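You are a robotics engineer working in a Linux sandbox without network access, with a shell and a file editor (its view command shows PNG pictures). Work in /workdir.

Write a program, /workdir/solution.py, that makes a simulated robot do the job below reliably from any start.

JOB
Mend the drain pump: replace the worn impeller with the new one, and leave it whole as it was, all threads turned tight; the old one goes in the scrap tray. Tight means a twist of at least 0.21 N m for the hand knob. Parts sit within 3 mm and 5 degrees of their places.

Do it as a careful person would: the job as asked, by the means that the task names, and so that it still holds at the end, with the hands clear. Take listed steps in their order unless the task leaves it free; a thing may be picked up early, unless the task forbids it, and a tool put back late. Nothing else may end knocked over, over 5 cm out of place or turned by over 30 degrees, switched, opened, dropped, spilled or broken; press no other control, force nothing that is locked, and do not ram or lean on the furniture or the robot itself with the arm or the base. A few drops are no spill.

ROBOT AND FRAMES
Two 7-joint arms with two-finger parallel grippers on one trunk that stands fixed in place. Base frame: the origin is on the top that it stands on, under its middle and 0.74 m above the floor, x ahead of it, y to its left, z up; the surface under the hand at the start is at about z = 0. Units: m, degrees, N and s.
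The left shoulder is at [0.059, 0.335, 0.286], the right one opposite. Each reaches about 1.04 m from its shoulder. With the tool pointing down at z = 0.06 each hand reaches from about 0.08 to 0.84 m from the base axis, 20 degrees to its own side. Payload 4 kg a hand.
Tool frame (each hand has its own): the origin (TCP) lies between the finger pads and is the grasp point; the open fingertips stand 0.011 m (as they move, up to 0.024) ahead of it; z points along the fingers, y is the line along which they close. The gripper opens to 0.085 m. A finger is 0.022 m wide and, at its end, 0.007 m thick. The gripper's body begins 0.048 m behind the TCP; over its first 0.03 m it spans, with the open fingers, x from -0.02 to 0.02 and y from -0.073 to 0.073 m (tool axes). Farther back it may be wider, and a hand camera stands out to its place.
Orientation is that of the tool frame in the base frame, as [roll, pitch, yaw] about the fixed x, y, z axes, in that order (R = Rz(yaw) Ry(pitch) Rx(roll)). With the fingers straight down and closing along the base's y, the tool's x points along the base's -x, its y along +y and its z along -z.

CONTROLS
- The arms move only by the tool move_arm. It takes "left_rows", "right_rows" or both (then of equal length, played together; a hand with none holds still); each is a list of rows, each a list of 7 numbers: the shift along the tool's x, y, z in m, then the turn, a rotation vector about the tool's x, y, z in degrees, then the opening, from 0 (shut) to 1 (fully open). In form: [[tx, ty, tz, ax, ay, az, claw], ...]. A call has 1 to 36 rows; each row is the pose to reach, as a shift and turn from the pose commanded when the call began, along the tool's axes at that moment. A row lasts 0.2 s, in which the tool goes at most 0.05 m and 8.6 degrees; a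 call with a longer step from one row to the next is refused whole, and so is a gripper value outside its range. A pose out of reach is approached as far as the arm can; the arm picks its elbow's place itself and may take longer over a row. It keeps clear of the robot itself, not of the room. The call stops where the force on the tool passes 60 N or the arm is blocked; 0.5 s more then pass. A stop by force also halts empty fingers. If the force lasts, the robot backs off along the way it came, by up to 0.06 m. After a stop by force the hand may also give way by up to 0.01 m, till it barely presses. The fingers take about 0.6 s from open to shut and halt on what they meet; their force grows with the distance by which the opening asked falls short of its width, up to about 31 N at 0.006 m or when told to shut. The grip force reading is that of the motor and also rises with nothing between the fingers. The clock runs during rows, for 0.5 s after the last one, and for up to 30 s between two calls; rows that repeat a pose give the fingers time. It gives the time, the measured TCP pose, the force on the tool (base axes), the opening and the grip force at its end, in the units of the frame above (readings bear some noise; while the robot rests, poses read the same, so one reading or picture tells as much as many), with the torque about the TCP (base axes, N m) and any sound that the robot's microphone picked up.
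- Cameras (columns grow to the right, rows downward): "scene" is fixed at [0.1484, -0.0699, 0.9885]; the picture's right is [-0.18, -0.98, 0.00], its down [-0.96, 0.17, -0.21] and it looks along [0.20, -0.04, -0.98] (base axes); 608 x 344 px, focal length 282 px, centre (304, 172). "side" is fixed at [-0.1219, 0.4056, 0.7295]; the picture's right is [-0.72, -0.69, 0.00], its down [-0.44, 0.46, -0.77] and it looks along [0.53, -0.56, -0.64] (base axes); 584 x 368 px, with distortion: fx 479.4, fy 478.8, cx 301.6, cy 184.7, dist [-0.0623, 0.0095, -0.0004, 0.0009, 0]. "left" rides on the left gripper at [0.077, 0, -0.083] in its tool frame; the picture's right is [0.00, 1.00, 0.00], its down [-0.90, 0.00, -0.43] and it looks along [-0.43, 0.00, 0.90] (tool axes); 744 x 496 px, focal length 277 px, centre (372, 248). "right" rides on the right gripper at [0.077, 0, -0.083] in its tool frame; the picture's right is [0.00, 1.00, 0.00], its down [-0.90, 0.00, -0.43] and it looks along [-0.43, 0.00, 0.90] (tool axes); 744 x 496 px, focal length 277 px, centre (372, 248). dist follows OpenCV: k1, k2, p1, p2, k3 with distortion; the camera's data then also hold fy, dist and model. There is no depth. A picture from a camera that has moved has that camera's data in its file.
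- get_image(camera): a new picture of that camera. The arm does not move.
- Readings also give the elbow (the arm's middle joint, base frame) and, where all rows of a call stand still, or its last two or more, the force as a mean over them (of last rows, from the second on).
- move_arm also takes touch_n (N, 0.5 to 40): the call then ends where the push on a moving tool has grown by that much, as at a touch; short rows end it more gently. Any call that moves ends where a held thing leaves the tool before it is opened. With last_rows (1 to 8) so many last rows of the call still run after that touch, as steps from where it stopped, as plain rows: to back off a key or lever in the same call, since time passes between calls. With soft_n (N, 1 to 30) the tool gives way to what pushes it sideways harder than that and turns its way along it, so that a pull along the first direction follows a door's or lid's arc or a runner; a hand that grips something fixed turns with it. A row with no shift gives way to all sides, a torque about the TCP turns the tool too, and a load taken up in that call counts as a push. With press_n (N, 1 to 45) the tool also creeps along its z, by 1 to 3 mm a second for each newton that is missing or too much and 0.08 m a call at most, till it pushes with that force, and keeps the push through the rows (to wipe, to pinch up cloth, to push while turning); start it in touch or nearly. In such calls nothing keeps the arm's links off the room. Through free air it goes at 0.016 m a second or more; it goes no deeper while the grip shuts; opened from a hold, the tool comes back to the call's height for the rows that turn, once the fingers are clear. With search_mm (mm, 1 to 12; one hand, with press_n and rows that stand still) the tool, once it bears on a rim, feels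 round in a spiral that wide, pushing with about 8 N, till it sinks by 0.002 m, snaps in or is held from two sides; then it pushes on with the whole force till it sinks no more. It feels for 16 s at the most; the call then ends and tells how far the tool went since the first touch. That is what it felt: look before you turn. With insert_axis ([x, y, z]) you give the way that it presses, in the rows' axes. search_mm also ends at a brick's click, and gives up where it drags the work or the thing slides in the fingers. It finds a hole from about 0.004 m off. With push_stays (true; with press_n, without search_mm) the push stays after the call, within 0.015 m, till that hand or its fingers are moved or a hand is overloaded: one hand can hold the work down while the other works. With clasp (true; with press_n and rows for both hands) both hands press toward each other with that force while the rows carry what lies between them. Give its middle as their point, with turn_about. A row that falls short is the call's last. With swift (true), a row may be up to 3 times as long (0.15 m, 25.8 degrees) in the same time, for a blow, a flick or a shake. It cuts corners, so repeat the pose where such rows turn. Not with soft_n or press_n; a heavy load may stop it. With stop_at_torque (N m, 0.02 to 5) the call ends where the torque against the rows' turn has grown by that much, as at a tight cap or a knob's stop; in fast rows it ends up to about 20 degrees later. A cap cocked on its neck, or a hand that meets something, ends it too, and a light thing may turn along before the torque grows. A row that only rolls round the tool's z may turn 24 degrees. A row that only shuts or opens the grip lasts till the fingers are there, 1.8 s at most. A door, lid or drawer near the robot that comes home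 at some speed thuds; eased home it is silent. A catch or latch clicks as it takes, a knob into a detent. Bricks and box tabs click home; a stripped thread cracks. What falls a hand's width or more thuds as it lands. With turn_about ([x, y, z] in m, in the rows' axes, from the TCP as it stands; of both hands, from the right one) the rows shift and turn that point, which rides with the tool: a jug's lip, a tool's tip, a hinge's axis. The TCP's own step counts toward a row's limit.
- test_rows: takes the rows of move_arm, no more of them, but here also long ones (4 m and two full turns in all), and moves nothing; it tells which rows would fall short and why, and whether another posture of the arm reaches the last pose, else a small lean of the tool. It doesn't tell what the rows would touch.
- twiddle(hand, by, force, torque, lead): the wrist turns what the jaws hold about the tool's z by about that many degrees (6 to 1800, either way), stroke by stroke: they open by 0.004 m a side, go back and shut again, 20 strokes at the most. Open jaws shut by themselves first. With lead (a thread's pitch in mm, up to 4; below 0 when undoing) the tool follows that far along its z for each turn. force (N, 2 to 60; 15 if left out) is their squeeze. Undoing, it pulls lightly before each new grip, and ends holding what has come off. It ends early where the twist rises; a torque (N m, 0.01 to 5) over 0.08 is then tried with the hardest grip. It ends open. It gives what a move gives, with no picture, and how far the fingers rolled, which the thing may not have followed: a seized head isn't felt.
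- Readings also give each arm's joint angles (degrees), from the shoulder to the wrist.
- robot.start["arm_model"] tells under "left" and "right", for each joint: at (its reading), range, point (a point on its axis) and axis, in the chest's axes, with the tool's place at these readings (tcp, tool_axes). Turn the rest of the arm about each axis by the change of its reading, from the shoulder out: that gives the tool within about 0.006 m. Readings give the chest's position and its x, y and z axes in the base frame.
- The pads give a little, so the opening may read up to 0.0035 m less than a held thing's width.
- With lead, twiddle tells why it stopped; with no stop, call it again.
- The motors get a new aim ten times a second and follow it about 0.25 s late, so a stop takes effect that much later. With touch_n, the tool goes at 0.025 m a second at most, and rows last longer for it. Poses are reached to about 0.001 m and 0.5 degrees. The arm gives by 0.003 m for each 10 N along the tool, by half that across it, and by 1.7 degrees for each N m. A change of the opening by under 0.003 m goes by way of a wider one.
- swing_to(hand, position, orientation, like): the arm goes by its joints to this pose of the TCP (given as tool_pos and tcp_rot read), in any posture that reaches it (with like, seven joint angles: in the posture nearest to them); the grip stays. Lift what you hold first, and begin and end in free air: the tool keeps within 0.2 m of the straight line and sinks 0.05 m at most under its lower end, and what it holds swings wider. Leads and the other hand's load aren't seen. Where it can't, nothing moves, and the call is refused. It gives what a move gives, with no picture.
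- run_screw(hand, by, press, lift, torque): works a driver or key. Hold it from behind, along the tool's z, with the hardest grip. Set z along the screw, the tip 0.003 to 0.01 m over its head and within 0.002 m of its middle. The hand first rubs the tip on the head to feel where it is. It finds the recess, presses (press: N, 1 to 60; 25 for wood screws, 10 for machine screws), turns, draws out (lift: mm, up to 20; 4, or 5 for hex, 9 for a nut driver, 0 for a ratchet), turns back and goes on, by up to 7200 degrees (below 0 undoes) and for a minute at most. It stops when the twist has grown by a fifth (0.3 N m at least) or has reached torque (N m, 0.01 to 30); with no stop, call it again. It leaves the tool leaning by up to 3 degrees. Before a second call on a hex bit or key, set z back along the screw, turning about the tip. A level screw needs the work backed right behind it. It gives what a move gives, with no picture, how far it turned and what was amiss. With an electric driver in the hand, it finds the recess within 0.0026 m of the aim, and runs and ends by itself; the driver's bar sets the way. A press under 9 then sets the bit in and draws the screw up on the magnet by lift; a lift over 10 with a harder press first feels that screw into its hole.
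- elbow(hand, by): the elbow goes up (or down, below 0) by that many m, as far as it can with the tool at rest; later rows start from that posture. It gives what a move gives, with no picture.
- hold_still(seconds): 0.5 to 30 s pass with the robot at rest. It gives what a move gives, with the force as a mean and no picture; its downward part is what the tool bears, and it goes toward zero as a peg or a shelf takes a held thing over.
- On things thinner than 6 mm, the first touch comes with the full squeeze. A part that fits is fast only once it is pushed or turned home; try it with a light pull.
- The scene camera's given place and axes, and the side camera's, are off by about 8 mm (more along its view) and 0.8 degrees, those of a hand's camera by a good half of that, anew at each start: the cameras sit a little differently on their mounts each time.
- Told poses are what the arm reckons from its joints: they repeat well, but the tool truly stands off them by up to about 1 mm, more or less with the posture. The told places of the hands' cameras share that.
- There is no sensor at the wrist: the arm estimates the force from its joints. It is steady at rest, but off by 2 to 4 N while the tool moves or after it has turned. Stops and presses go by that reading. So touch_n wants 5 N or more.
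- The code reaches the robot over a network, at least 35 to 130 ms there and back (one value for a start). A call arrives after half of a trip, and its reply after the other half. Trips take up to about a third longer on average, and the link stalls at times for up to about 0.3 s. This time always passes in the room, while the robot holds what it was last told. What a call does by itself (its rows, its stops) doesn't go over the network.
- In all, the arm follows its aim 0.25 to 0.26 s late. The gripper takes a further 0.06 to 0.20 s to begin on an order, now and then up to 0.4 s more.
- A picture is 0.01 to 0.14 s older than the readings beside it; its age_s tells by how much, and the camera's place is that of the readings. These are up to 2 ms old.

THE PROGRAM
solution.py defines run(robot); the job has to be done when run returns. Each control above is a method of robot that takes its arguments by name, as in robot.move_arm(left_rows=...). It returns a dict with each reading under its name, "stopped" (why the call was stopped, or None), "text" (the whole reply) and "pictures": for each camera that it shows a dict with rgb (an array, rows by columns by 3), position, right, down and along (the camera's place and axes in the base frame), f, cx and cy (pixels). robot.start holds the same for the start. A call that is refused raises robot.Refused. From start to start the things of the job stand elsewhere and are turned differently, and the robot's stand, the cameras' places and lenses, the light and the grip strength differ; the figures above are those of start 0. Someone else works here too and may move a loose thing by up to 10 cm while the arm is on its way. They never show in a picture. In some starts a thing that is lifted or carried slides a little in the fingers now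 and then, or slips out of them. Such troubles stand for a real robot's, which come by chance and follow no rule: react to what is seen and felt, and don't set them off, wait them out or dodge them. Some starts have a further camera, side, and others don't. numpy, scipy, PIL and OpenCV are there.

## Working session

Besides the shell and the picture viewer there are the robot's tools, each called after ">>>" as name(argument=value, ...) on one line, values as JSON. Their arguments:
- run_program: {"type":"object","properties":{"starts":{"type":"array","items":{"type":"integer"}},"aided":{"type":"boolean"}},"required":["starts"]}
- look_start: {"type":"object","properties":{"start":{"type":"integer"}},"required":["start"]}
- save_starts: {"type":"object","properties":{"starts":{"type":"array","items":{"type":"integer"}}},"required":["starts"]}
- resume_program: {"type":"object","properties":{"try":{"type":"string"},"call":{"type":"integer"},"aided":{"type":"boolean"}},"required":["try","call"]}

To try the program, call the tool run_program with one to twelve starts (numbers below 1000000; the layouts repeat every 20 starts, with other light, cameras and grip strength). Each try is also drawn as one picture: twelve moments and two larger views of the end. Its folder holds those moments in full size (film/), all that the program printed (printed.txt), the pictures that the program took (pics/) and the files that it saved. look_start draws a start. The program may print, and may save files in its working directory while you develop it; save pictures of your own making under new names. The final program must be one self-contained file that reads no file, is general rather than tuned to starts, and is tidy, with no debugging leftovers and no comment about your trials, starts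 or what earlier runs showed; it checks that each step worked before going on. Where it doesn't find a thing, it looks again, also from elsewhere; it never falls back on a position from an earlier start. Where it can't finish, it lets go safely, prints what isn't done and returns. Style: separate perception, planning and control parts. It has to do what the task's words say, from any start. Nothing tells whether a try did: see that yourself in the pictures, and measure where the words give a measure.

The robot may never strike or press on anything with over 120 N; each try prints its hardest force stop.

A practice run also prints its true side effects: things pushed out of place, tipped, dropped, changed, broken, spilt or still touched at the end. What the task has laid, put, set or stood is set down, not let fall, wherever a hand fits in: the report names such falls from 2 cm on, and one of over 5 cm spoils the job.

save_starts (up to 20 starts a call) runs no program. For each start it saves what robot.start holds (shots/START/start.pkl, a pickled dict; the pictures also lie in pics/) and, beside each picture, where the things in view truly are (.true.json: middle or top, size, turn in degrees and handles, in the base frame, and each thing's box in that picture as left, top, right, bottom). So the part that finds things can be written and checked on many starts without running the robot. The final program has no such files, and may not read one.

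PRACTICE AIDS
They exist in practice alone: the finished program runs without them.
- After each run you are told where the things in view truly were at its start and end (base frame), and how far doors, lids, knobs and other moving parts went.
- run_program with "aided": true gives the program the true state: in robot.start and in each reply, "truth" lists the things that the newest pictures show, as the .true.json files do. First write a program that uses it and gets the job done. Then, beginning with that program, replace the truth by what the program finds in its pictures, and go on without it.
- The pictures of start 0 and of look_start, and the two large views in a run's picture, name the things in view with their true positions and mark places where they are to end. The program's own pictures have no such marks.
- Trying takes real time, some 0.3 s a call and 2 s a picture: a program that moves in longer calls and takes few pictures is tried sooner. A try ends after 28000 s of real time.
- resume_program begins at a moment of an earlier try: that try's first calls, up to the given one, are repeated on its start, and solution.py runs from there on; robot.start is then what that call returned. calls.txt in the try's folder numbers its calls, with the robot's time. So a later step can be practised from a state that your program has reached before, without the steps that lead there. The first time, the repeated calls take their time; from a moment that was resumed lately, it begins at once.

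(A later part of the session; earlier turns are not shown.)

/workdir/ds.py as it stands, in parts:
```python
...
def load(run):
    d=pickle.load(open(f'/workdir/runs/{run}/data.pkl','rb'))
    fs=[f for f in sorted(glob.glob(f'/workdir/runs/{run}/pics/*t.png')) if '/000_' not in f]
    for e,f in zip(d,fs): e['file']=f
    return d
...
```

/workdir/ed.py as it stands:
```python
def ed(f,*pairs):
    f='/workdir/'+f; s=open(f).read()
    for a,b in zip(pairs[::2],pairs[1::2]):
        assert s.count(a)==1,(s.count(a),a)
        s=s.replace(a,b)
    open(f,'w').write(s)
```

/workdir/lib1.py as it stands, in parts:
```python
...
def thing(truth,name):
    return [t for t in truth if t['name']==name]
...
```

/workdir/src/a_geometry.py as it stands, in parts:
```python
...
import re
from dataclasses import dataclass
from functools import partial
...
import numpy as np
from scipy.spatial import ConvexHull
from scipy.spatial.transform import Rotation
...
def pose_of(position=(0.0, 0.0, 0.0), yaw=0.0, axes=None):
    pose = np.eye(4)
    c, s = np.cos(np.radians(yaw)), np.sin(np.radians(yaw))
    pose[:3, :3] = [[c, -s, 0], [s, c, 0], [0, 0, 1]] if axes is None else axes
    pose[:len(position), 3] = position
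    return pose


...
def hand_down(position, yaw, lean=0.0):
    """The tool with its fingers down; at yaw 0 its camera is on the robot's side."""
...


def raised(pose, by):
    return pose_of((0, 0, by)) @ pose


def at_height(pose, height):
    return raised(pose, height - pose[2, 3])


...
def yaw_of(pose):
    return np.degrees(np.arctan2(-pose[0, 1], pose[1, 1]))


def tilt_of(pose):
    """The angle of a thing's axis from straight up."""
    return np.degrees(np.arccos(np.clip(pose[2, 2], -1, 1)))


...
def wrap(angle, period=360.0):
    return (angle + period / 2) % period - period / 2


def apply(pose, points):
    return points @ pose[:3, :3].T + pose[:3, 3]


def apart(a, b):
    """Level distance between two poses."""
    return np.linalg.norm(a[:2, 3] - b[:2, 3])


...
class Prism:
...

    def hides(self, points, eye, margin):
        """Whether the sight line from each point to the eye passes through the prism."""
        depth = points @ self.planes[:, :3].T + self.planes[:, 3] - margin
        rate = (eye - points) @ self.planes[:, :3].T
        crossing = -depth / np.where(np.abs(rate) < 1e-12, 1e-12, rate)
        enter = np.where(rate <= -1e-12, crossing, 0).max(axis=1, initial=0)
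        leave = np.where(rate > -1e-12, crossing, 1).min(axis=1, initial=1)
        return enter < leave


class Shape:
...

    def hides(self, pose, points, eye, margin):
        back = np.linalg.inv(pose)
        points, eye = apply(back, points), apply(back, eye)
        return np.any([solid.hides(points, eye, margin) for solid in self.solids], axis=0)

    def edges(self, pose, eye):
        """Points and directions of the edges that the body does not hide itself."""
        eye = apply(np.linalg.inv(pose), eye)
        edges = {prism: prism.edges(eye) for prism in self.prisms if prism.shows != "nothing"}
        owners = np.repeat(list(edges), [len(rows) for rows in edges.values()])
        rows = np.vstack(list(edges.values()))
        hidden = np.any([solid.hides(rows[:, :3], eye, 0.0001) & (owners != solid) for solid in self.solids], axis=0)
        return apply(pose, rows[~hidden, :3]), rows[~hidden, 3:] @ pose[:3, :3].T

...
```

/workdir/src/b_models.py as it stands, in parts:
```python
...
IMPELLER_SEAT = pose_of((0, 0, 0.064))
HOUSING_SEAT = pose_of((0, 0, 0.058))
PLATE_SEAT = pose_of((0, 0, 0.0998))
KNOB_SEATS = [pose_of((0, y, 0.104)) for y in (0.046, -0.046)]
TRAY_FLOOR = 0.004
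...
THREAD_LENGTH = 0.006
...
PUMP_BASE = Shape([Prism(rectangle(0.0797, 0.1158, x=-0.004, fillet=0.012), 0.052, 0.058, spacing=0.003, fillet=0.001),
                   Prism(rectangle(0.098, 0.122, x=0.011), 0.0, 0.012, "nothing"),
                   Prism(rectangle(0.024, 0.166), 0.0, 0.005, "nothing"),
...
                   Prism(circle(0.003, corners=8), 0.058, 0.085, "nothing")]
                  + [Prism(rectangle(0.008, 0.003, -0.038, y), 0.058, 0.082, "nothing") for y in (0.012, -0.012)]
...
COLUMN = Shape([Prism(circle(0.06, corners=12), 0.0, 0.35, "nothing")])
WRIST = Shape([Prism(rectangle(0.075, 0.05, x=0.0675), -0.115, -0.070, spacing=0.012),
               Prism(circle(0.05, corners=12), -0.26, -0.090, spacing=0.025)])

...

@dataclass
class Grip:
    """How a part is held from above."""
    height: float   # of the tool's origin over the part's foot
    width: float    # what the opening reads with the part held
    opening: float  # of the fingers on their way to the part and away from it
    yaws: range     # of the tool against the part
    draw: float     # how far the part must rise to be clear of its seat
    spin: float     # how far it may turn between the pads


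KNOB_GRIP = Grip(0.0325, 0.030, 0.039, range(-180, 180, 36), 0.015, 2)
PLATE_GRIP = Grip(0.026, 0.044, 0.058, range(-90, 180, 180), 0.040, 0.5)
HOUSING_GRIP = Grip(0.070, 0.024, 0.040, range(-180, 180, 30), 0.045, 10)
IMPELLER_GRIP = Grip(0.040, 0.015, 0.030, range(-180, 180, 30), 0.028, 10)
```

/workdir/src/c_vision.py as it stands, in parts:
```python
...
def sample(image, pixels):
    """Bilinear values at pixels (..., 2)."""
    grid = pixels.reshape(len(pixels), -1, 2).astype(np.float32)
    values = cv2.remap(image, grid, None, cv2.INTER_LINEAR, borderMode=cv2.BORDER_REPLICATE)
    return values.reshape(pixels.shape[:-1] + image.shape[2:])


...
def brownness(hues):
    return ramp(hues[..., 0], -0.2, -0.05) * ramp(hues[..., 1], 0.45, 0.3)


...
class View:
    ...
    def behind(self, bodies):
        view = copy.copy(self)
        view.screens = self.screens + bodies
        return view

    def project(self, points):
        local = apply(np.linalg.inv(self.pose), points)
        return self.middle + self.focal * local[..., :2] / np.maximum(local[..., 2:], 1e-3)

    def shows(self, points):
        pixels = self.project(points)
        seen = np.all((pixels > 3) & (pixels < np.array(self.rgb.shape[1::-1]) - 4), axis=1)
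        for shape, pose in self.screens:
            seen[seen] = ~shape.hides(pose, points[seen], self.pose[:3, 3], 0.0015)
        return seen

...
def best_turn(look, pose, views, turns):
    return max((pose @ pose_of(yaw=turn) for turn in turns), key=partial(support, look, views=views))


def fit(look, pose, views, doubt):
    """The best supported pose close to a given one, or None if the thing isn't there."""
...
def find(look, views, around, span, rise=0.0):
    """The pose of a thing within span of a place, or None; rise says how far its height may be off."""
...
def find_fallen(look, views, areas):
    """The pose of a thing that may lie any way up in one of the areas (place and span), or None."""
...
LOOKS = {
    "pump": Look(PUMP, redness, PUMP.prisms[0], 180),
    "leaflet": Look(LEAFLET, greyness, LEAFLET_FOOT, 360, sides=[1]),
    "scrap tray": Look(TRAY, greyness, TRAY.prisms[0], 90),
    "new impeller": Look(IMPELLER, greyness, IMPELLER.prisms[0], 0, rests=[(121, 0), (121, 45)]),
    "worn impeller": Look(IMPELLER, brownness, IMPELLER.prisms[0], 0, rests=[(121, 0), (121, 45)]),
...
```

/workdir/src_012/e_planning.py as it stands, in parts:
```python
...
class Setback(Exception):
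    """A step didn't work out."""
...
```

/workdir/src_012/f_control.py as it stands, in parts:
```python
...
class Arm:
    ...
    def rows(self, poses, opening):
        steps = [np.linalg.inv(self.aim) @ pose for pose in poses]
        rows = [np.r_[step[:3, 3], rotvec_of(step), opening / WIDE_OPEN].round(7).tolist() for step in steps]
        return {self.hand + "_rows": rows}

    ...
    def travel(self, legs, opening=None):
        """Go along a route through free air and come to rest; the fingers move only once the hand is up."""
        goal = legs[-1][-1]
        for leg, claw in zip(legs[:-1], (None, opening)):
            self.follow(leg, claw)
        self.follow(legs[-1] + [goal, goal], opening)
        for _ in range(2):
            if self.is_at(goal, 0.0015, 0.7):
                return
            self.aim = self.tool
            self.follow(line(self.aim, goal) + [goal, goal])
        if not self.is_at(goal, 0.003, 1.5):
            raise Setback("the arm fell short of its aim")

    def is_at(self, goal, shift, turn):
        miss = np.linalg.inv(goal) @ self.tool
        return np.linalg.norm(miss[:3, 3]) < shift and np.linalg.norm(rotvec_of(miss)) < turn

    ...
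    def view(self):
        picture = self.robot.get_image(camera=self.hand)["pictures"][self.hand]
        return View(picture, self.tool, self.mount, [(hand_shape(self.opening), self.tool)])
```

```bash
cd /workdir && python - <<'E'
from ed import ed
ed('src/a_geometry.py',
'from dataclasses import dataclass','from dataclasses import dataclass, replace',
'from scipy.spatial import ConvexHull','from scipy.ndimage import maximum_filter1d\nfrom scipy.spatial import ConvexHull',
'''    def hides(self, points, eye, margin):
        """Whether the sight line from each point to the eye passes through the prism."""
        depth = points @ self.planes[:, :3].T + self.planes[:, 3] - margin
        rate = (eye - points) @ self.planes[:, :3].T
''','''    def exits(self, points, ends, margin):
        """The share of the way from each point to its end after which it leaves the prism; 0 if it misses it."""
        depth = points @ self.planes[:, :3].T + self.planes[:, 3] - margin
        rate = (ends - points) @ self.planes[:, :3].T
''','        return enter < leave\n','        return np.where(enter < leave, leave, 0)\n',
'''    def hides(self, pose, points, eye, margin):
        back = np.linalg.inv(pose)
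        points, eye = apply(back, points), apply(back, eye)
        return np.any([solid.hides(points, eye, margin) for solid in self.solids], axis=0)
''','''    def lattice(self):
        """Points that fill the box round the body."""
        spans = zip(self.corners.min(axis=0), self.corners.max(axis=0))
        return np.array(list(itertools.product(*(np.linspace(a, b, int((b - a) / 0.02) + 2) for a, b in spans))))

    def exits(self, pose, points, ends, margin):
        back = np.linalg.inv(pose)
        points, ends = apply(back, points), apply(back, ends)
        return np.max([solid.exits(points, ends, margin) for solid in self.solids], axis=0)
''',
'solid.hides(rows[:, :3], eye, 0.0001) & (owners != solid)','solid.exits(rows[:, :3], eye, 0.0001) * (owners != solid)')
ed('src/c_vision.py','~shape.hides(pose, points[seen], self.pose[:3, 3], 0.0015)','shape.exits(pose, points[seen], self.pose[:3, 3], 0.0015) == 0')
s=open('src/b_models.py').read()
s=s[:s.index('@dataclass')].replace('-0.26, -0.090','-0.36, -0.090')+'''@dataclass
class Grip:
    """How a part is held."""
    height: float   # of the gripped point over the part's foot
    depth: float    # of that point ahead of the tool's origin
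    width: float    # what the opening reads with the part held
    opening: float  # of the fingers on their way to the part and away from it
    yaws: range     # of the tool against the part
    draw: float     # how far the part must rise to be clear of its seat
    spin: float     # how far it may turn between the pads

    def tool(self, pose, yaw=0.0, angle=0.0):
        """The tool's pose on a part at this pose, at an angle to the part's axis."""
        return pose @ hand_down((0, 0, self.height), yaw, angle) @ pose_of((0, 0, -self.depth))


KNOB_GRIP = Grip(0.0125, 0.020, 0.030, 0.039, range(-180, 180, 36), 0.015, 2)
PLATE_GRIP = Grip(0.006, 0.020, 0.044, 0.058, range(-90, 180, 180), 0.040, 0.5)
HOUSING_GRIP = Grip(0.052, 0.018, 0.024, 0.040, range(-180, 180, 30), 0.045, 10)
IMPELLER_GRIP = Grip(0.022, 0.018, 0.015, 0.030, range(-180, 180, 30), 0.028, 10)
LYING_HOUSING_GRIP = replace(HOUSING_GRIP, height=0.058)
LYING_IMPELLER_GRIP = replace(IMPELLER_GRIP, height=0.004, depth=0.017, width=0.042, opening=0.056)


'''
open('src/b_models.py','w').write(s)
ed('src/f_control.py',
'''"""Go along a route through free air and come to rest; the fingers move only once the hand is up."""''',
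'''"""Go along a route through free air, moving the fingers once the hand is up; tell whether it arrived."""''',
'''            if self.is_at(goal, 0.0015, 0.7):
                return
''','''            if self.is_at(goal, 0.0015, 0.7) or not self.is_at(goal, 0.005, 5):
                break
''',
'''        if not self.is_at(goal, 0.003, 1.5):
            raise Setback("the arm fell short of its aim")
''','''        arrived = self.is_at(goal, 0.003, 1.5)
        self.aim = goal if arrived else self.tool
        return arrived
''')
E
cat > src/d_scene.py <<'E'


TABLE_MIDDLE, TABLE_SPAN = pose_of((0.35, 0.0)), 0.42
TOPPLED = 45


class Thing:
    """Something on the table.  A part of the pump also has a seat in the pump's frame, and grips
    for when it stands and when it lies."""

    def __init__(self, name, seat=None, *grips):
        self.name, self.look, self.seat, self.grips = name, LOOKS[name], seat, grips
        self.pose = None
        self.seated = False

    @property
    def grip(self):
        return self.grips[0 if tilt_of(self.pose) < TOPPLED else -1]

    @property
    def upright(self):
        return tilt_of(self.pose) < 5

    @property
    def middle(self):
        return apply(self.pose, self.look.shape.middle)

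    @property
    def lowest(self):
        return apply(self.pose, self.look.shape.corners)[:, 2].min()


class Scene:
    """Where everything was last seen; load is the part in the hand and held its pose in the tool frame."""

    def __init__(self, columns):
        self.columns = [(COLUMN, pose_of(column)) for column in columns]
        self.pump, self.load, self.held = None, None, None
        self.leaflet, self.tray = Thing("leaflet"), Thing("scrap tray")
        self.new = Thing("new impeller", IMPELLER_SEAT, IMPELLER_GRIP, LYING_IMPELLER_GRIP)
        self.worn = Thing("worn impeller", IMPELLER_SEAT, IMPELLER_GRIP, LYING_IMPELLER_GRIP)
        self.housing = Thing("pump housing", HOUSING_SEAT, HOUSING_GRIP, LYING_HOUSING_GRIP)
        self.plate = Thing("clamp plate", PLATE_SEAT, PLATE_GRIP)
        self.knobs = [Thing("hand knob", seat, KNOB_GRIP) for seat in KNOB_SEATS]
        self.things = [self.leaflet, self.tray, self.new, self.worn, self.housing, self.plate, *self.knobs]

    def place_pump(self, pose):
        self.pump = pose
        for part in (self.worn, self.housing, self.plate, *self.knobs):
            part.pose, part.seated = self.seat(part), True

    def seat(self, part):
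        return self.pump @ part.seat

    def bodies(self, but=None):
        """Shape and pose of all that stands on the table."""
        things = [(thing.look.shape, thing.pose) for thing in self.things if thing not in (but, self.load)]
        return [(shape, pose) for shape, pose in self.columns + [(PUMP_BASE, self.pump)] + things if pose is not None]

    def views_of(self, thing, views):
        return [view.behind(self.bodies(but=thing)) for view in views]

    def note(self, thing, pose):
        """Record a sighting, if there is one, squared up with the table or the seat that bears the thing."""
        if pose is None:
            return False
        thing.pose, thing.seated = pose, False
        if thing.upright:
            x, y, z = pose[:3, 3]
            thing.pose = pose_of((x, y, z if z > 0.0025 else 0), yaw_of(pose))
        if thing.upright and thing.grips:
            seat = self.seat(thing)
            play = THREAD_LENGTH if thing in self.knobs else 0.0
            if apart(pose, seat) < 0.004 and -0.0045 < pose[2, 3] - seat[2, 3] < 0.0045 + play:
                thing.pose, thing.seated = pose_of(seat[:3, 3], yaw_of(pose)), True
        return True

    def sight(self, thing, views):
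        """Look for an upright thing where it was, in its seat and all over the table; tell if it was found."""
        views = self.views_of(thing, views)
        places = [(self.seat(thing), 0.006)] if thing.grips else []
        if thing.pose is not None:
            places = [(thing.pose, 0.012)] + places + [(at_height(thing.pose, 0), 0.13)]
        return any(self.note(thing, find(thing.look, views, around, span, rise=0.005 * (around[2, 3] > 0.01)))
                   for around, span in places + [(TABLE_MIDDLE, TABLE_SPAN)])

    def sight_fallen(self, part, views):
        """Look for a part that lies any way up on the table or on the pump."""
        areas = [(TABLE_MIDDLE, TABLE_SPAN)] + [(raised(self.pump, ledge), 0.07) for ledge in LEDGES]
        return self.note(part, find_fallen(part.look, self.views_of(part, views), areas))

    def examine(self, part, views):
        """Make out from several sides just how a sighted part lies."""
        place = pose_of(part.middle[:2])
        floors = (0, *LEDGES) if apart(place, self.pump) < 0.09 else (0,)
        areas = [(raised(place, floor), 0.02 + part.look.shape.radius / 2) for floor in floors]
        return self.note(part, find_fallen(part.look, self.views_of(part, views), areas))

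    def has_moved(self, part, view):
        views = self.views_of(part, [view])
        if views[0].shows(apply(part.pose, part.look.inside)).mean() < 0.4:
            return False
        pose = fit(part.look, part.pose, views, (0.003, 0.003, 0, 0, 0, 4))
        return pose is None or apart(pose, part.pose) > 0.003

    def sight_load(self, view):
        """See how far the load has slid down or spun between the fingers."""
        look, views = self.load.look, self.views_of(self.load, [view])
        slid = [raised(view.tool @ self.held, by) for by in np.arange(-0.014, 0.007, 0.002)]
        pose = max(slid, key=partial(support, look, views=views))
        pose = best_turn(look, pose, views, np.linspace(-2, 2, 21) * self.load.grip.spin)
        pose = fit(look, pose, views, (0.0003, 0.0003, 0.004, 0, 0, self.load.grip.spin))
        if pose is not None:
            self.held = np.linalg.inv(view.tool) @ pose

    def sits_true(self, part):
        turn = wrap(yaw_of(part.pose) - yaw_of(self.seat(part)), part.look.shape.period)
        return part.seated and (part in (self.new, *self.knobs) or abs(turn) < 4)

    def looks_whole(self, views):
        pose = fit(LOOKS["pump"], self.pump, views, (0.003, 0.003, 0.003, 0, 0, 4))
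        return (pose is not None and apart(pose, self.pump) < 0.003
                and all(self.sight(part, views) and self.sits_true(part) for part in (self.plate, *self.knobs)))

    def on_pump(self, part):
        return part.lowest > LEDGES[0] / 2

    def in_tray(self, part):
        x, y, _ = apply(np.linalg.inv(self.tray.pose), part.middle)
        return max(abs(x), abs(y)) < 0.04 and part.lowest < 2 * TRAY_FLOOR

    def bare(self, points, views):
        """Whether each point looks like plain table top in most of the pictures that show it."""
        votes = [view.shows(points) * (brownness(sample(view.hues, view.project(points))) - 0.5) for view in views]
        return np.sum(votes, axis=0) > 0


E
tail -c 200 src/c_vision.py | cat -A | tail -5; grep -h "sight new impeller.*seated" runs/012_*/log.txt
```

```text
plate": Look(PLATE, redness, PLATE.prisms[0], 180, rests=[(12, 90), (30, 90), (165, 90), (180, 0)]),$
    "hand knob": Look(KNOB, blueness, KNOB.prisms[0], 72, rests=[(61, 36), (90, 36), (180, 0)]),$
}$
 462.3    sight new impeller True (325.4 1.0 64.0 y0.7 t0) seated err(0.4 1.0 -0.0 y1) tilt 0 a0.72 pic 32 0.4s
 460.6    sight new impeller True (224.9 150.0 64.0 y90.0 t0) seated err(-0.1 -0.0 -0.0 y-0) tilt 0 a0.77 pic 32 0.3s
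 478.7    sight new impeller True (324.7 100.3 64.0 y0.7 t0) seated err(-0.3 0.3 0.0 y-0) tilt 0 a0.71 pic 32 0.5s
 470.9    sight new impeller True (324.9 200.2 64.0 y1.2 t0) seated err(-0.1 0.2 -0.0 y0) tilt 0 a0.68 pic 32 0.3s
 471.9    sight new impeller True (324.9 100.2 64.0 y0.4 t0) seated err(-0.1 0.2 -0.0 y0) tilt 0 a0.77 pic 32 0.3s
 484.2    sight new impeller True (325.0 -0.2 64.0 y88.6 t0) seated err(0.0 -0.2 -0.0 y-0) tilt 0 a0.70 pic 34 0.3s
 475.2    sight new impeller True (275.3 199.7 64.0 y0.0 t0) seated err(0.3 -0.3 -0.0 y0) tilt 0 a0.76 pic 32 0.3s
 470.1    sight new impeller True (275.3 49.5 64.0 y0.5 t0) seated err(0.3 -0.5 -0.0 y1) tilt 0 a0.70 pic 32 0.4s
 469.6    sight new impeller True (325.3 49.9 64.0 y90.2 t0) seated err(0.3 -0.1 -0.0 y0) tilt 0 a0.81 pic 32 0.3s
 478.8    sight new impeller True (274.9 150.0 64.0 y1.1 t0) seated err(-0.1 0.0 0.0 y0) tilt 0 a0.72 pic 32 0.3s
 463.7    sight new impeller True (324.6 100.5 64.0 y0.3 t0) seated err(-0.4 0.5 -0.0 y0) tilt 0 a0.78 pic 32 0.3s
 486.1    sight new impeller True (324.7 150.8 64.0 y0.5 t0) seated err(-0.3 -0.2 0.0 y1) tilt 0 a0.72 pic 32 0.3s
```

```bash
cd /workdir && ls && cat build.sh && wc -l src/* src_012/* && cat src/a_geometry* src/b_models*
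```

```text
build.sh
dev.py
devtail.py
ds.py
e1.py
e2.py
e3.py
e4.py
e5.py
e6.py
e7.py
e8.py
ed.py
inject.py
knobs.py
lib0.py
lib1.py
mont.py
mounts.pkl
moved.py
o0.txt
o1.txt
pics
runs
shapefit.py
shots
solution.py
src
src_011
src_012
src_old
start0
t1.py
t10.py
t11.py
t12.py
t13.py
t14.py
t15.py
t16.py
t17.py
t18.py
t19.py
t2.py
t20.py
t3.py
t4.py
t5.py
t6.py
t7.py
t8.py
t9.py
top.py
v
#!/bin/bash
cd /workdir
if [ "$1" = final ]; then cat src/[a-z]_*.py > solution.py; else cat src/[a-z]_*.py $2 devtail.py > solution.py; fi
python -c "import solution" && wc -l solution.py
   226 src/a_geometry.py
    86 src/b_models.py
   335 src/c_vision.py
   137 src/d_scene.py
   123 src/e_planning.py
   137 src/f_control.py
   318 src/g_job.py
   199 src_012/a_geometry.py
    77 src_012/b_models.py
   298 src_012/c_vision.py
    98 src_012/d_scene.py
   123 src_012/e_planning.py
   136 src_012/f_control.py
   318 src_012/g_job.py
  2611 total
"""Mend the drain pump: open it, swap the impeller, close it and turn the knobs tight.

Lengths are in metres and angles in degrees.  A pose is a 4 x 4 matrix in the base frame.
"""
import copy
import itertools
import re
from dataclasses import dataclass, replace
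from functools import partial

import cv2
import numpy as np
from scipy.ndimage import maximum_filter1d
from scipy.spatial import ConvexHull
from scipy.spatial.transform import Rotation


# ======================================================================================
# Geometry
# ======================================================================================

def pose_of(position=(0.0, 0.0, 0.0), yaw=0.0, axes=None):
    pose = np.eye(4)
    c, s = np.cos(np.radians(yaw)), np.sin(np.radians(yaw))
    pose[:3, :3] = [[c, -s, 0], [s, c, 0], [0, 0, 1]] if axes is None else axes
    pose[:len(position), 3] = position
    return pose


def turned(rotvec):
    return Rotation.from_rotvec(rotvec, degrees=True).as_matrix()


def rotvec_of(axes):
    return Rotation.from_matrix(axes[:3, :3]).as_rotvec(degrees=True)


def tipped(angle):
    return pose_of(axes=turned((0, angle, 0)))


def hand_down(position, yaw, lean=0.0):
    """The tool with its fingers down; at yaw 0 its camera is on the robot's side."""
    return pose_of(position, yaw) @ tipped(180 - lean)


def raised(pose, by):
    return pose_of((0, 0, by)) @ pose


def at_height(pose, height):
    return raised(pose, height - pose[2, 3])


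def nudged(pose, change):
    """The pose shifted along the axes of its parent frame, and turned in place about them."""
    return pose_of(pose[:3, 3] + change[:3], axes=turned(change[3:]) @ pose[:3, :3])


def yaw_of(pose):
    return np.degrees(np.arctan2(-pose[0, 1], pose[1, 1]))


def tilt_of(pose):
    """The angle of a thing's axis from straight up."""
    return np.degrees(np.arccos(np.clip(pose[2, 2], -1, 1)))


def lean_of(tool):
    """The angle of the fingers from straight down."""
    return 180 - tilt_of(tool)


def wrap(angle, period=360.0):
    return (angle + period / 2) % period - period / 2


def apply(pose, points):
    return points @ pose[:3, :3].T + pose[:3, 3]


def apart(a, b):
    """Level distance between two poses."""
    return np.linalg.norm(a[:2, 3] - b[:2, 3])


def line(start, goal, turn=None, step=0.04):
    """Poses, one for each row, straight from start to goal; turn is the part about the vertical."""
    turn = wrap(yaw_of(goal) - yaw_of(start)) if turn is None else turn
    shift = goal[:3, 3] - start[:3, 3]
    lean = rotvec_of((pose_of(yaw=turn) @ start)[:3, :3].T @ goal[:3, :3])
    count = int(max(np.linalg.norm(shift) / step, np.hypot(turn, np.linalg.norm(lean)) / 8)) + 1
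    return [pose_of(start[:3, 3] + share * shift, share * turn) @ pose_of(axes=start[:3, :3] @ turned(share * lean))
            for share in np.arange(1, count + 1) / count]


def circle(radius, x=0.0, y=0.0, corners=48):
    angle = np.linspace(0, 2 * np.pi, corners, endpoint=False)
    radius = radius(angle) if callable(radius) else radius
    return np.c_[x + radius * np.cos(angle), y + radius * np.sin(angle)]


def rectangle(length, width, x=0.0, y=0.0, fillet=0.0):
    points = []
    for quarter, (sx, sy) in enumerate(((1, 1), (-1, 1), (-1, -1), (1, -1))):
        for angle in (quarter + np.linspace(0, 1, 5 if fillet else 1)) * np.pi / 2:
            points.append((x + sx * (length / 2 - fillet) + fillet * np.cos(angle),
                           y + sy * (width / 2 - fillet) + fillet * np.sin(angle)))
    return np.array(points)


class Prism:
    """A counter-clockwise outline drawn out from low to high along the z of its frame.

    shows: "contour" (only its silhouette is a reliable edge), "top" (the top rim as well),
    "rim" (a mere rim, as of a hole, that hides nothing) or "nothing" (it only hides).
    """

    def __init__(self, outline, low, high, shows="contour", frame=np.eye(4), spacing=0.0015, fillet=0.0):
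        self.outline, self.low, self.high = np.asarray(outline, float), low, high
        self.shows, self.frame, self.spacing, self.fillet = shows, frame, spacing, fillet
        sides = np.roll(self.outline, -1, axis=0) - self.outline
        lengths = np.linalg.norm(sides, axis=1)
        self.ways = sides / lengths[:, None]
        self.outward = np.c_[self.ways[:, 1], -self.ways[:, 0]]
        ends = np.cumsum(lengths)
        marks = np.arange(spacing / 2, ends[-1], spacing)
        self.side_of = np.searchsorted(ends, marks)
        along = marks - (ends - lengths)[self.side_of]
        self.ring = self.outline[self.side_of] + along[:, None] * self.ways[self.side_of]
        self.corners = apply(frame, np.array([(x, y, z) for z in (low, high) for x, y in self.outline]))
        self.planes = None
        if shows != "rim":
            self.planes = np.unique(ConvexHull(self.corners).equations.round(7), axis=0)

    def moved(self, pose):
        return Prism(self.outline, self.low, self.high, self.shows, pose @ self.frame, self.spacing, self.fillet)

    def skin(self):
        """Points spread over the prism's sides."""
        heights = np.linspace(self.low, self.high, int((self.high - self.low) / self.spacing) + 2)
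        return apply(self.frame, np.array([(x, y, z) for z in heights for x, y in [*self.ring, *self.outline]]))

    def edges(self, eye):
        """Points on the edges that face the eye, each with the edge's direction."""
        eye = apply(np.linalg.inv(self.frame), eye)
        facing = ((eye[:2] - self.outline) * self.outward).sum(axis=1) > 0
        rows = []
        for z, up in ((self.high, 1), (self.low, -1)):
            level = np.zeros(len(self.ring))
            points, ways = np.c_[self.ring, level + z], np.c_[self.ways[self.side_of], level]
            contour = facing[self.side_of] != (up * (eye[2] - z) > 0)
            corner = np.c_[self.outward[self.side_of], level + up]
            across = np.cross(ways, eye - points)
            across *= (np.sign((across * corner).sum(axis=1)) / np.linalg.norm(across, axis=1))[:, None]
            points += self.fillet * (np.where(contour[:, None], across, corner / np.sqrt(2)) - corner)
            rows.append(np.c_[points, ways][contour | (up > 0 and eye[2] > z and self.shows != "contour")])
            if self.shows == "rim":
                break
        heights = np.arange(self.low + self.spacing / 2, self.high, self.spacing)
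        for x, y in self.outline[facing != np.roll(facing, 1)]:
            rows.append(np.array([(x, y, z, 0, 0, 1) for z in heights]).reshape(-1, 6))
        rows = np.vstack(rows)
        return np.c_[apply(self.frame, rows[:, :3]), rows[:, 3:] @ self.frame[:3, :3].T]

    def exits(self, points, ends, margin):
        """The share of the way from each point to its end after which it leaves the prism; 0 if it misses it."""
        depth = points @ self.planes[:, :3].T + self.planes[:, 3] - margin
        rate = (ends - points) @ self.planes[:, :3].T
        crossing = -depth / np.where(np.abs(rate) < 1e-12, 1e-12, rate)
        enter = np.where(rate <= -1e-12, crossing, 0).max(axis=1, initial=0)
        leave = np.where(rate > -1e-12, crossing, 1).min(axis=1, initial=1)
        return np.where(enter < leave, leave, 0)


class Shape:
    """A rigid body made of prisms; it looks the same after a turn by period."""

    def __init__(self, prisms, period=360):
        self.prisms, self.period = prisms, period
        self.solids = [prism for prism in prisms if prism.planes is not None]
        self.corners = np.vstack([prism.corners for prism in prisms])
        self.radius = np.linalg.norm(self.corners[:, :2], axis=1).max()
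        self.middle = np.array([0, 0, self.corners[:, 2].max() / 2])

    def moved(self, pose):
        return [prism.moved(pose) for prism in self.prisms]

    def resting(self, attitude):
        """The pose with this attitude in which the body lies on z = 0, its middle over the origin."""
        x, y, _ = apply(attitude, self.middle)
        return pose_of((-x, -y, -apply(attitude, self.corners)[:, 2].min())) @ attitude

    def skin(self):
        return np.vstack([prism.skin() for prism in self.prisms])

    def lattice(self):
        """Points that fill the box round the body."""
        spans = zip(self.corners.min(axis=0), self.corners.max(axis=0))
        return np.array(list(itertools.product(*(np.linspace(a, b, int((b - a) / 0.02) + 2) for a, b in spans))))

    def exits(self, pose, points, ends, margin):
        back = np.linalg.inv(pose)
        points, ends = apply(back, points), apply(back, ends)
        return np.max([solid.exits(points, ends, margin) for solid in self.solids], axis=0)

    def edges(self, pose, eye):
        """Points and directions of the edges that the body does not hide itself."""
        eye = apply(np.linalg.inv(pose), eye)
        edges = {prism: prism.edges(eye) for prism in self.prisms if prism.shows != "nothing"}
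        owners = np.repeat(list(edges), [len(rows) for rows in edges.values()])
        rows = np.vstack(list(edges.values()))
        hidden = np.any([solid.exits(rows[:, :3], eye, 0.0001) * (owners != solid) for solid in self.solids], axis=0)
        return apply(pose, rows[~hidden, :3]), rows[~hidden, 3:] @ pose[:3, :3].T

    def distance(self, pose, points):
        """A lower bound of each point's distance from the body; below zero inside it."""
        points = apply(np.linalg.inv(pose), points)
        return np.min([(points @ s.planes[:, :3].T + s.planes[:, 3]).max(axis=-1) for s in self.solids], axis=0)

    def level_distance(self, pose, points):
        """The same, as seen from above."""
        footprint = ConvexHull(apply(pose, self.corners)[:, :2]).equations
        return (points[:, :2] @ footprint[:, :2].T + footprint[:, 2]).max(axis=1)


# ======================================================================================
# What the things look like.  Each origin lies in the middle of the thing's foot.
# ======================================================================================

ALONG_X = pose_of(axes=[[0, 0, 1], [1, 0, 0], [0, 1, 0]])
ALONG_Y = pose_of(axes=[[1, 0, 0], [0, 0, -1], [0, 1, 0]])

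IMPELLER_SEAT = pose_of((0, 0, 0.064))
HOUSING_SEAT = pose_of((0, 0, 0.058))
PLATE_SEAT = pose_of((0, 0, 0.0998))
KNOB_SEATS = [pose_of((0, y, 0.104)) for y in (0.046, -0.046)]
TRAY_FLOOR = 0.004
THREAD_PITCH = 0.001
THREAD_LENGTH = 0.006

KNOB = Shape([Prism(circle(lambda a: 0.0145 + 0.0015 * np.cos(5 * a), corners=60), 0.0107, 0.025,
                    spacing=0.001, fillet=0.0016),
              Prism(circle(0.008, corners=24), 0.0, 0.011, spacing=0.001)], period=72)
PLATE = Shape([Prism(rectangle(0.044, 0.128), 0.0, 0.004, spacing=0.002, fillet=0.0006)]
              + [Prism(rectangle(0.003, 0.051, x=x), 0.002, 0.016, spacing=0.002, fillet=0.0006)
                 for x in (0.0205, -0.0205)], period=180)
HOUSING = Shape([Prism(circle(0.0292), 0.0, 0.042, "top", fillet=0.0005),
                 Prism(circle(0.0121), 0.038, 0.072, fillet=0.002),
                 Prism(circle(0.0083), 0.072, 0.0722, "rim", spacing=0.001),
                 Prism(circle(0.009, y=0.0167), -0.056, -0.025, frame=ALONG_X)])
IMPELLER = Shape([Prism(circle(0.021), 0.0, 0.0035, fillet=0.0005),
                  Prism(circle(0.0075), 0.002, 0.028, "top", fillet=0.002),
                  Prism(rectangle(0.041, 0.003), 0.002, 0.012, "top"),
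                  Prism(rectangle(0.003, 0.041), 0.002, 0.012, "top")], period=90)
TRAY = Shape([Prism(rectangle(0.109, 0.109, fillet=0.014), 0.0235, 0.0235, "rim", spacing=0.004)]
             + [Prism(rectangle(0.002, 0.100, x=0.052), 0.0, 0.021, "nothing", pose_of(yaw=yaw))
                for yaw in (0, 90, 180, 270)], period=90)
LEAFLET = Shape([Prism([(0, 0), (0.193, 0), (0.0965, 0.265)], -0.21, 0.21, frame=ALONG_Y, spacing=0.008)])
LEAFLET_FOOT = Prism(rectangle(0.02, 0.42, x=0.01), 0.0, 0.001, spacing=0.004)
PUMP_BASE = Shape([Prism(rectangle(0.0797, 0.1158, x=-0.004, fillet=0.012), 0.052, 0.058, spacing=0.003, fillet=0.001),
                   Prism(rectangle(0.098, 0.122, x=0.011), 0.0, 0.012, "nothing"),
                   Prism(rectangle(0.024, 0.166), 0.0, 0.005, "nothing"),
                   Prism(rectangle(0.080, 0.060, x=0.015), 0.012, 0.046, "nothing"),
                   Prism(circle(0.003, corners=8), 0.058, 0.085, "nothing")]
                  + [Prism(rectangle(0.008, 0.003, -0.038, y), 0.058, 0.082, "nothing") for y in (0.012, -0.012)]
                  + [Prism(circle(0.003, *seat[:2, 3], corners=8), 0.058, 0.113, "nothing") for seat in KNOB_SEATS])
PUMP = Shape(PLATE.moved(PLATE_SEAT) + HOUSING.moved(HOUSING_SEAT) + PUMP_BASE.prisms
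             + [Prism(circle(0.017, corners=12), 0.0, 0.025, "nothing", seat) for seat in KNOB_SEATS])
COLUMN = Shape([Prism(circle(0.06, corners=12), 0.0, 0.35, "nothing")])
WRIST = Shape([Prism(rectangle(0.075, 0.05, x=0.0675), -0.115, -0.070, spacing=0.012),
               Prism(circle(0.05, corners=12), -0.36, -0.090, spacing=0.025)])


def fingertips(opening):
    """How far the fingertips stand ahead of the tool's origin."""
    return 0.0247 - 1.25 * opening ** 2 - 85 * opening ** 4


def hand_shape(opening):
    """The fingers and their links in the tool frame."""
    half, tip = opening / 2, fingertips(opening)
    pad = np.array([(half, tip), (half, tip - 0.040), (half + 0.016, tip - 0.040), (half + 0.008, tip)])
    link = np.array([(half, tip - 0.042), (0.0, -0.052), (0.0, -0.090), (0.073, -0.090), (half + 0.026, tip - 0.044)])
    return Shape([Prism(outline * (side, 1), -width, width, frame=ALONG_X, spacing=0.008)
                  for outline, width in ((pad, 0.011), (link, 0.018)) for side in (1, -1)])


@dataclass
class Grip:
    """How a part is held."""
    height: float   # of the gripped point over the part's foot
    depth: float    # of that point ahead of the tool's origin
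    width: float    # what the opening reads with the part held
    opening: float  # of the fingers on their way to the part and away from it
    yaws: range     # of the tool against the part
    draw: float     # how far the part must rise to be clear of its seat
    spin: float     # how far it may turn between the pads

    def tool(self, pose, yaw=0.0, angle=0.0):
        """The tool's pose on a part at this pose, at an angle to the part's axis."""
        return pose @ hand_down((0, 0, self.height), yaw, angle) @ pose_of((0, 0, -self.depth))


KNOB_GRIP = Grip(0.0125, 0.020, 0.030, 0.039, range(-180, 180, 36), 0.015, 2)
PLATE_GRIP = Grip(0.006, 0.020, 0.044, 0.058, range(-90, 180, 180), 0.040, 0.5)
HOUSING_GRIP = Grip(0.052, 0.018, 0.024, 0.040, range(-180, 180, 30), 0.045, 10)
IMPELLER_GRIP = Grip(0.022, 0.018, 0.015, 0.030, range(-180, 180, 30), 0.028, 10)
LYING_HOUSING_GRIP = replace(HOUSING_GRIP, height=0.058)
LYING_IMPELLER_GRIP = replace(IMPELLER_GRIP, height=0.004, depth=0.017, width=0.042, opening=0.056)
```

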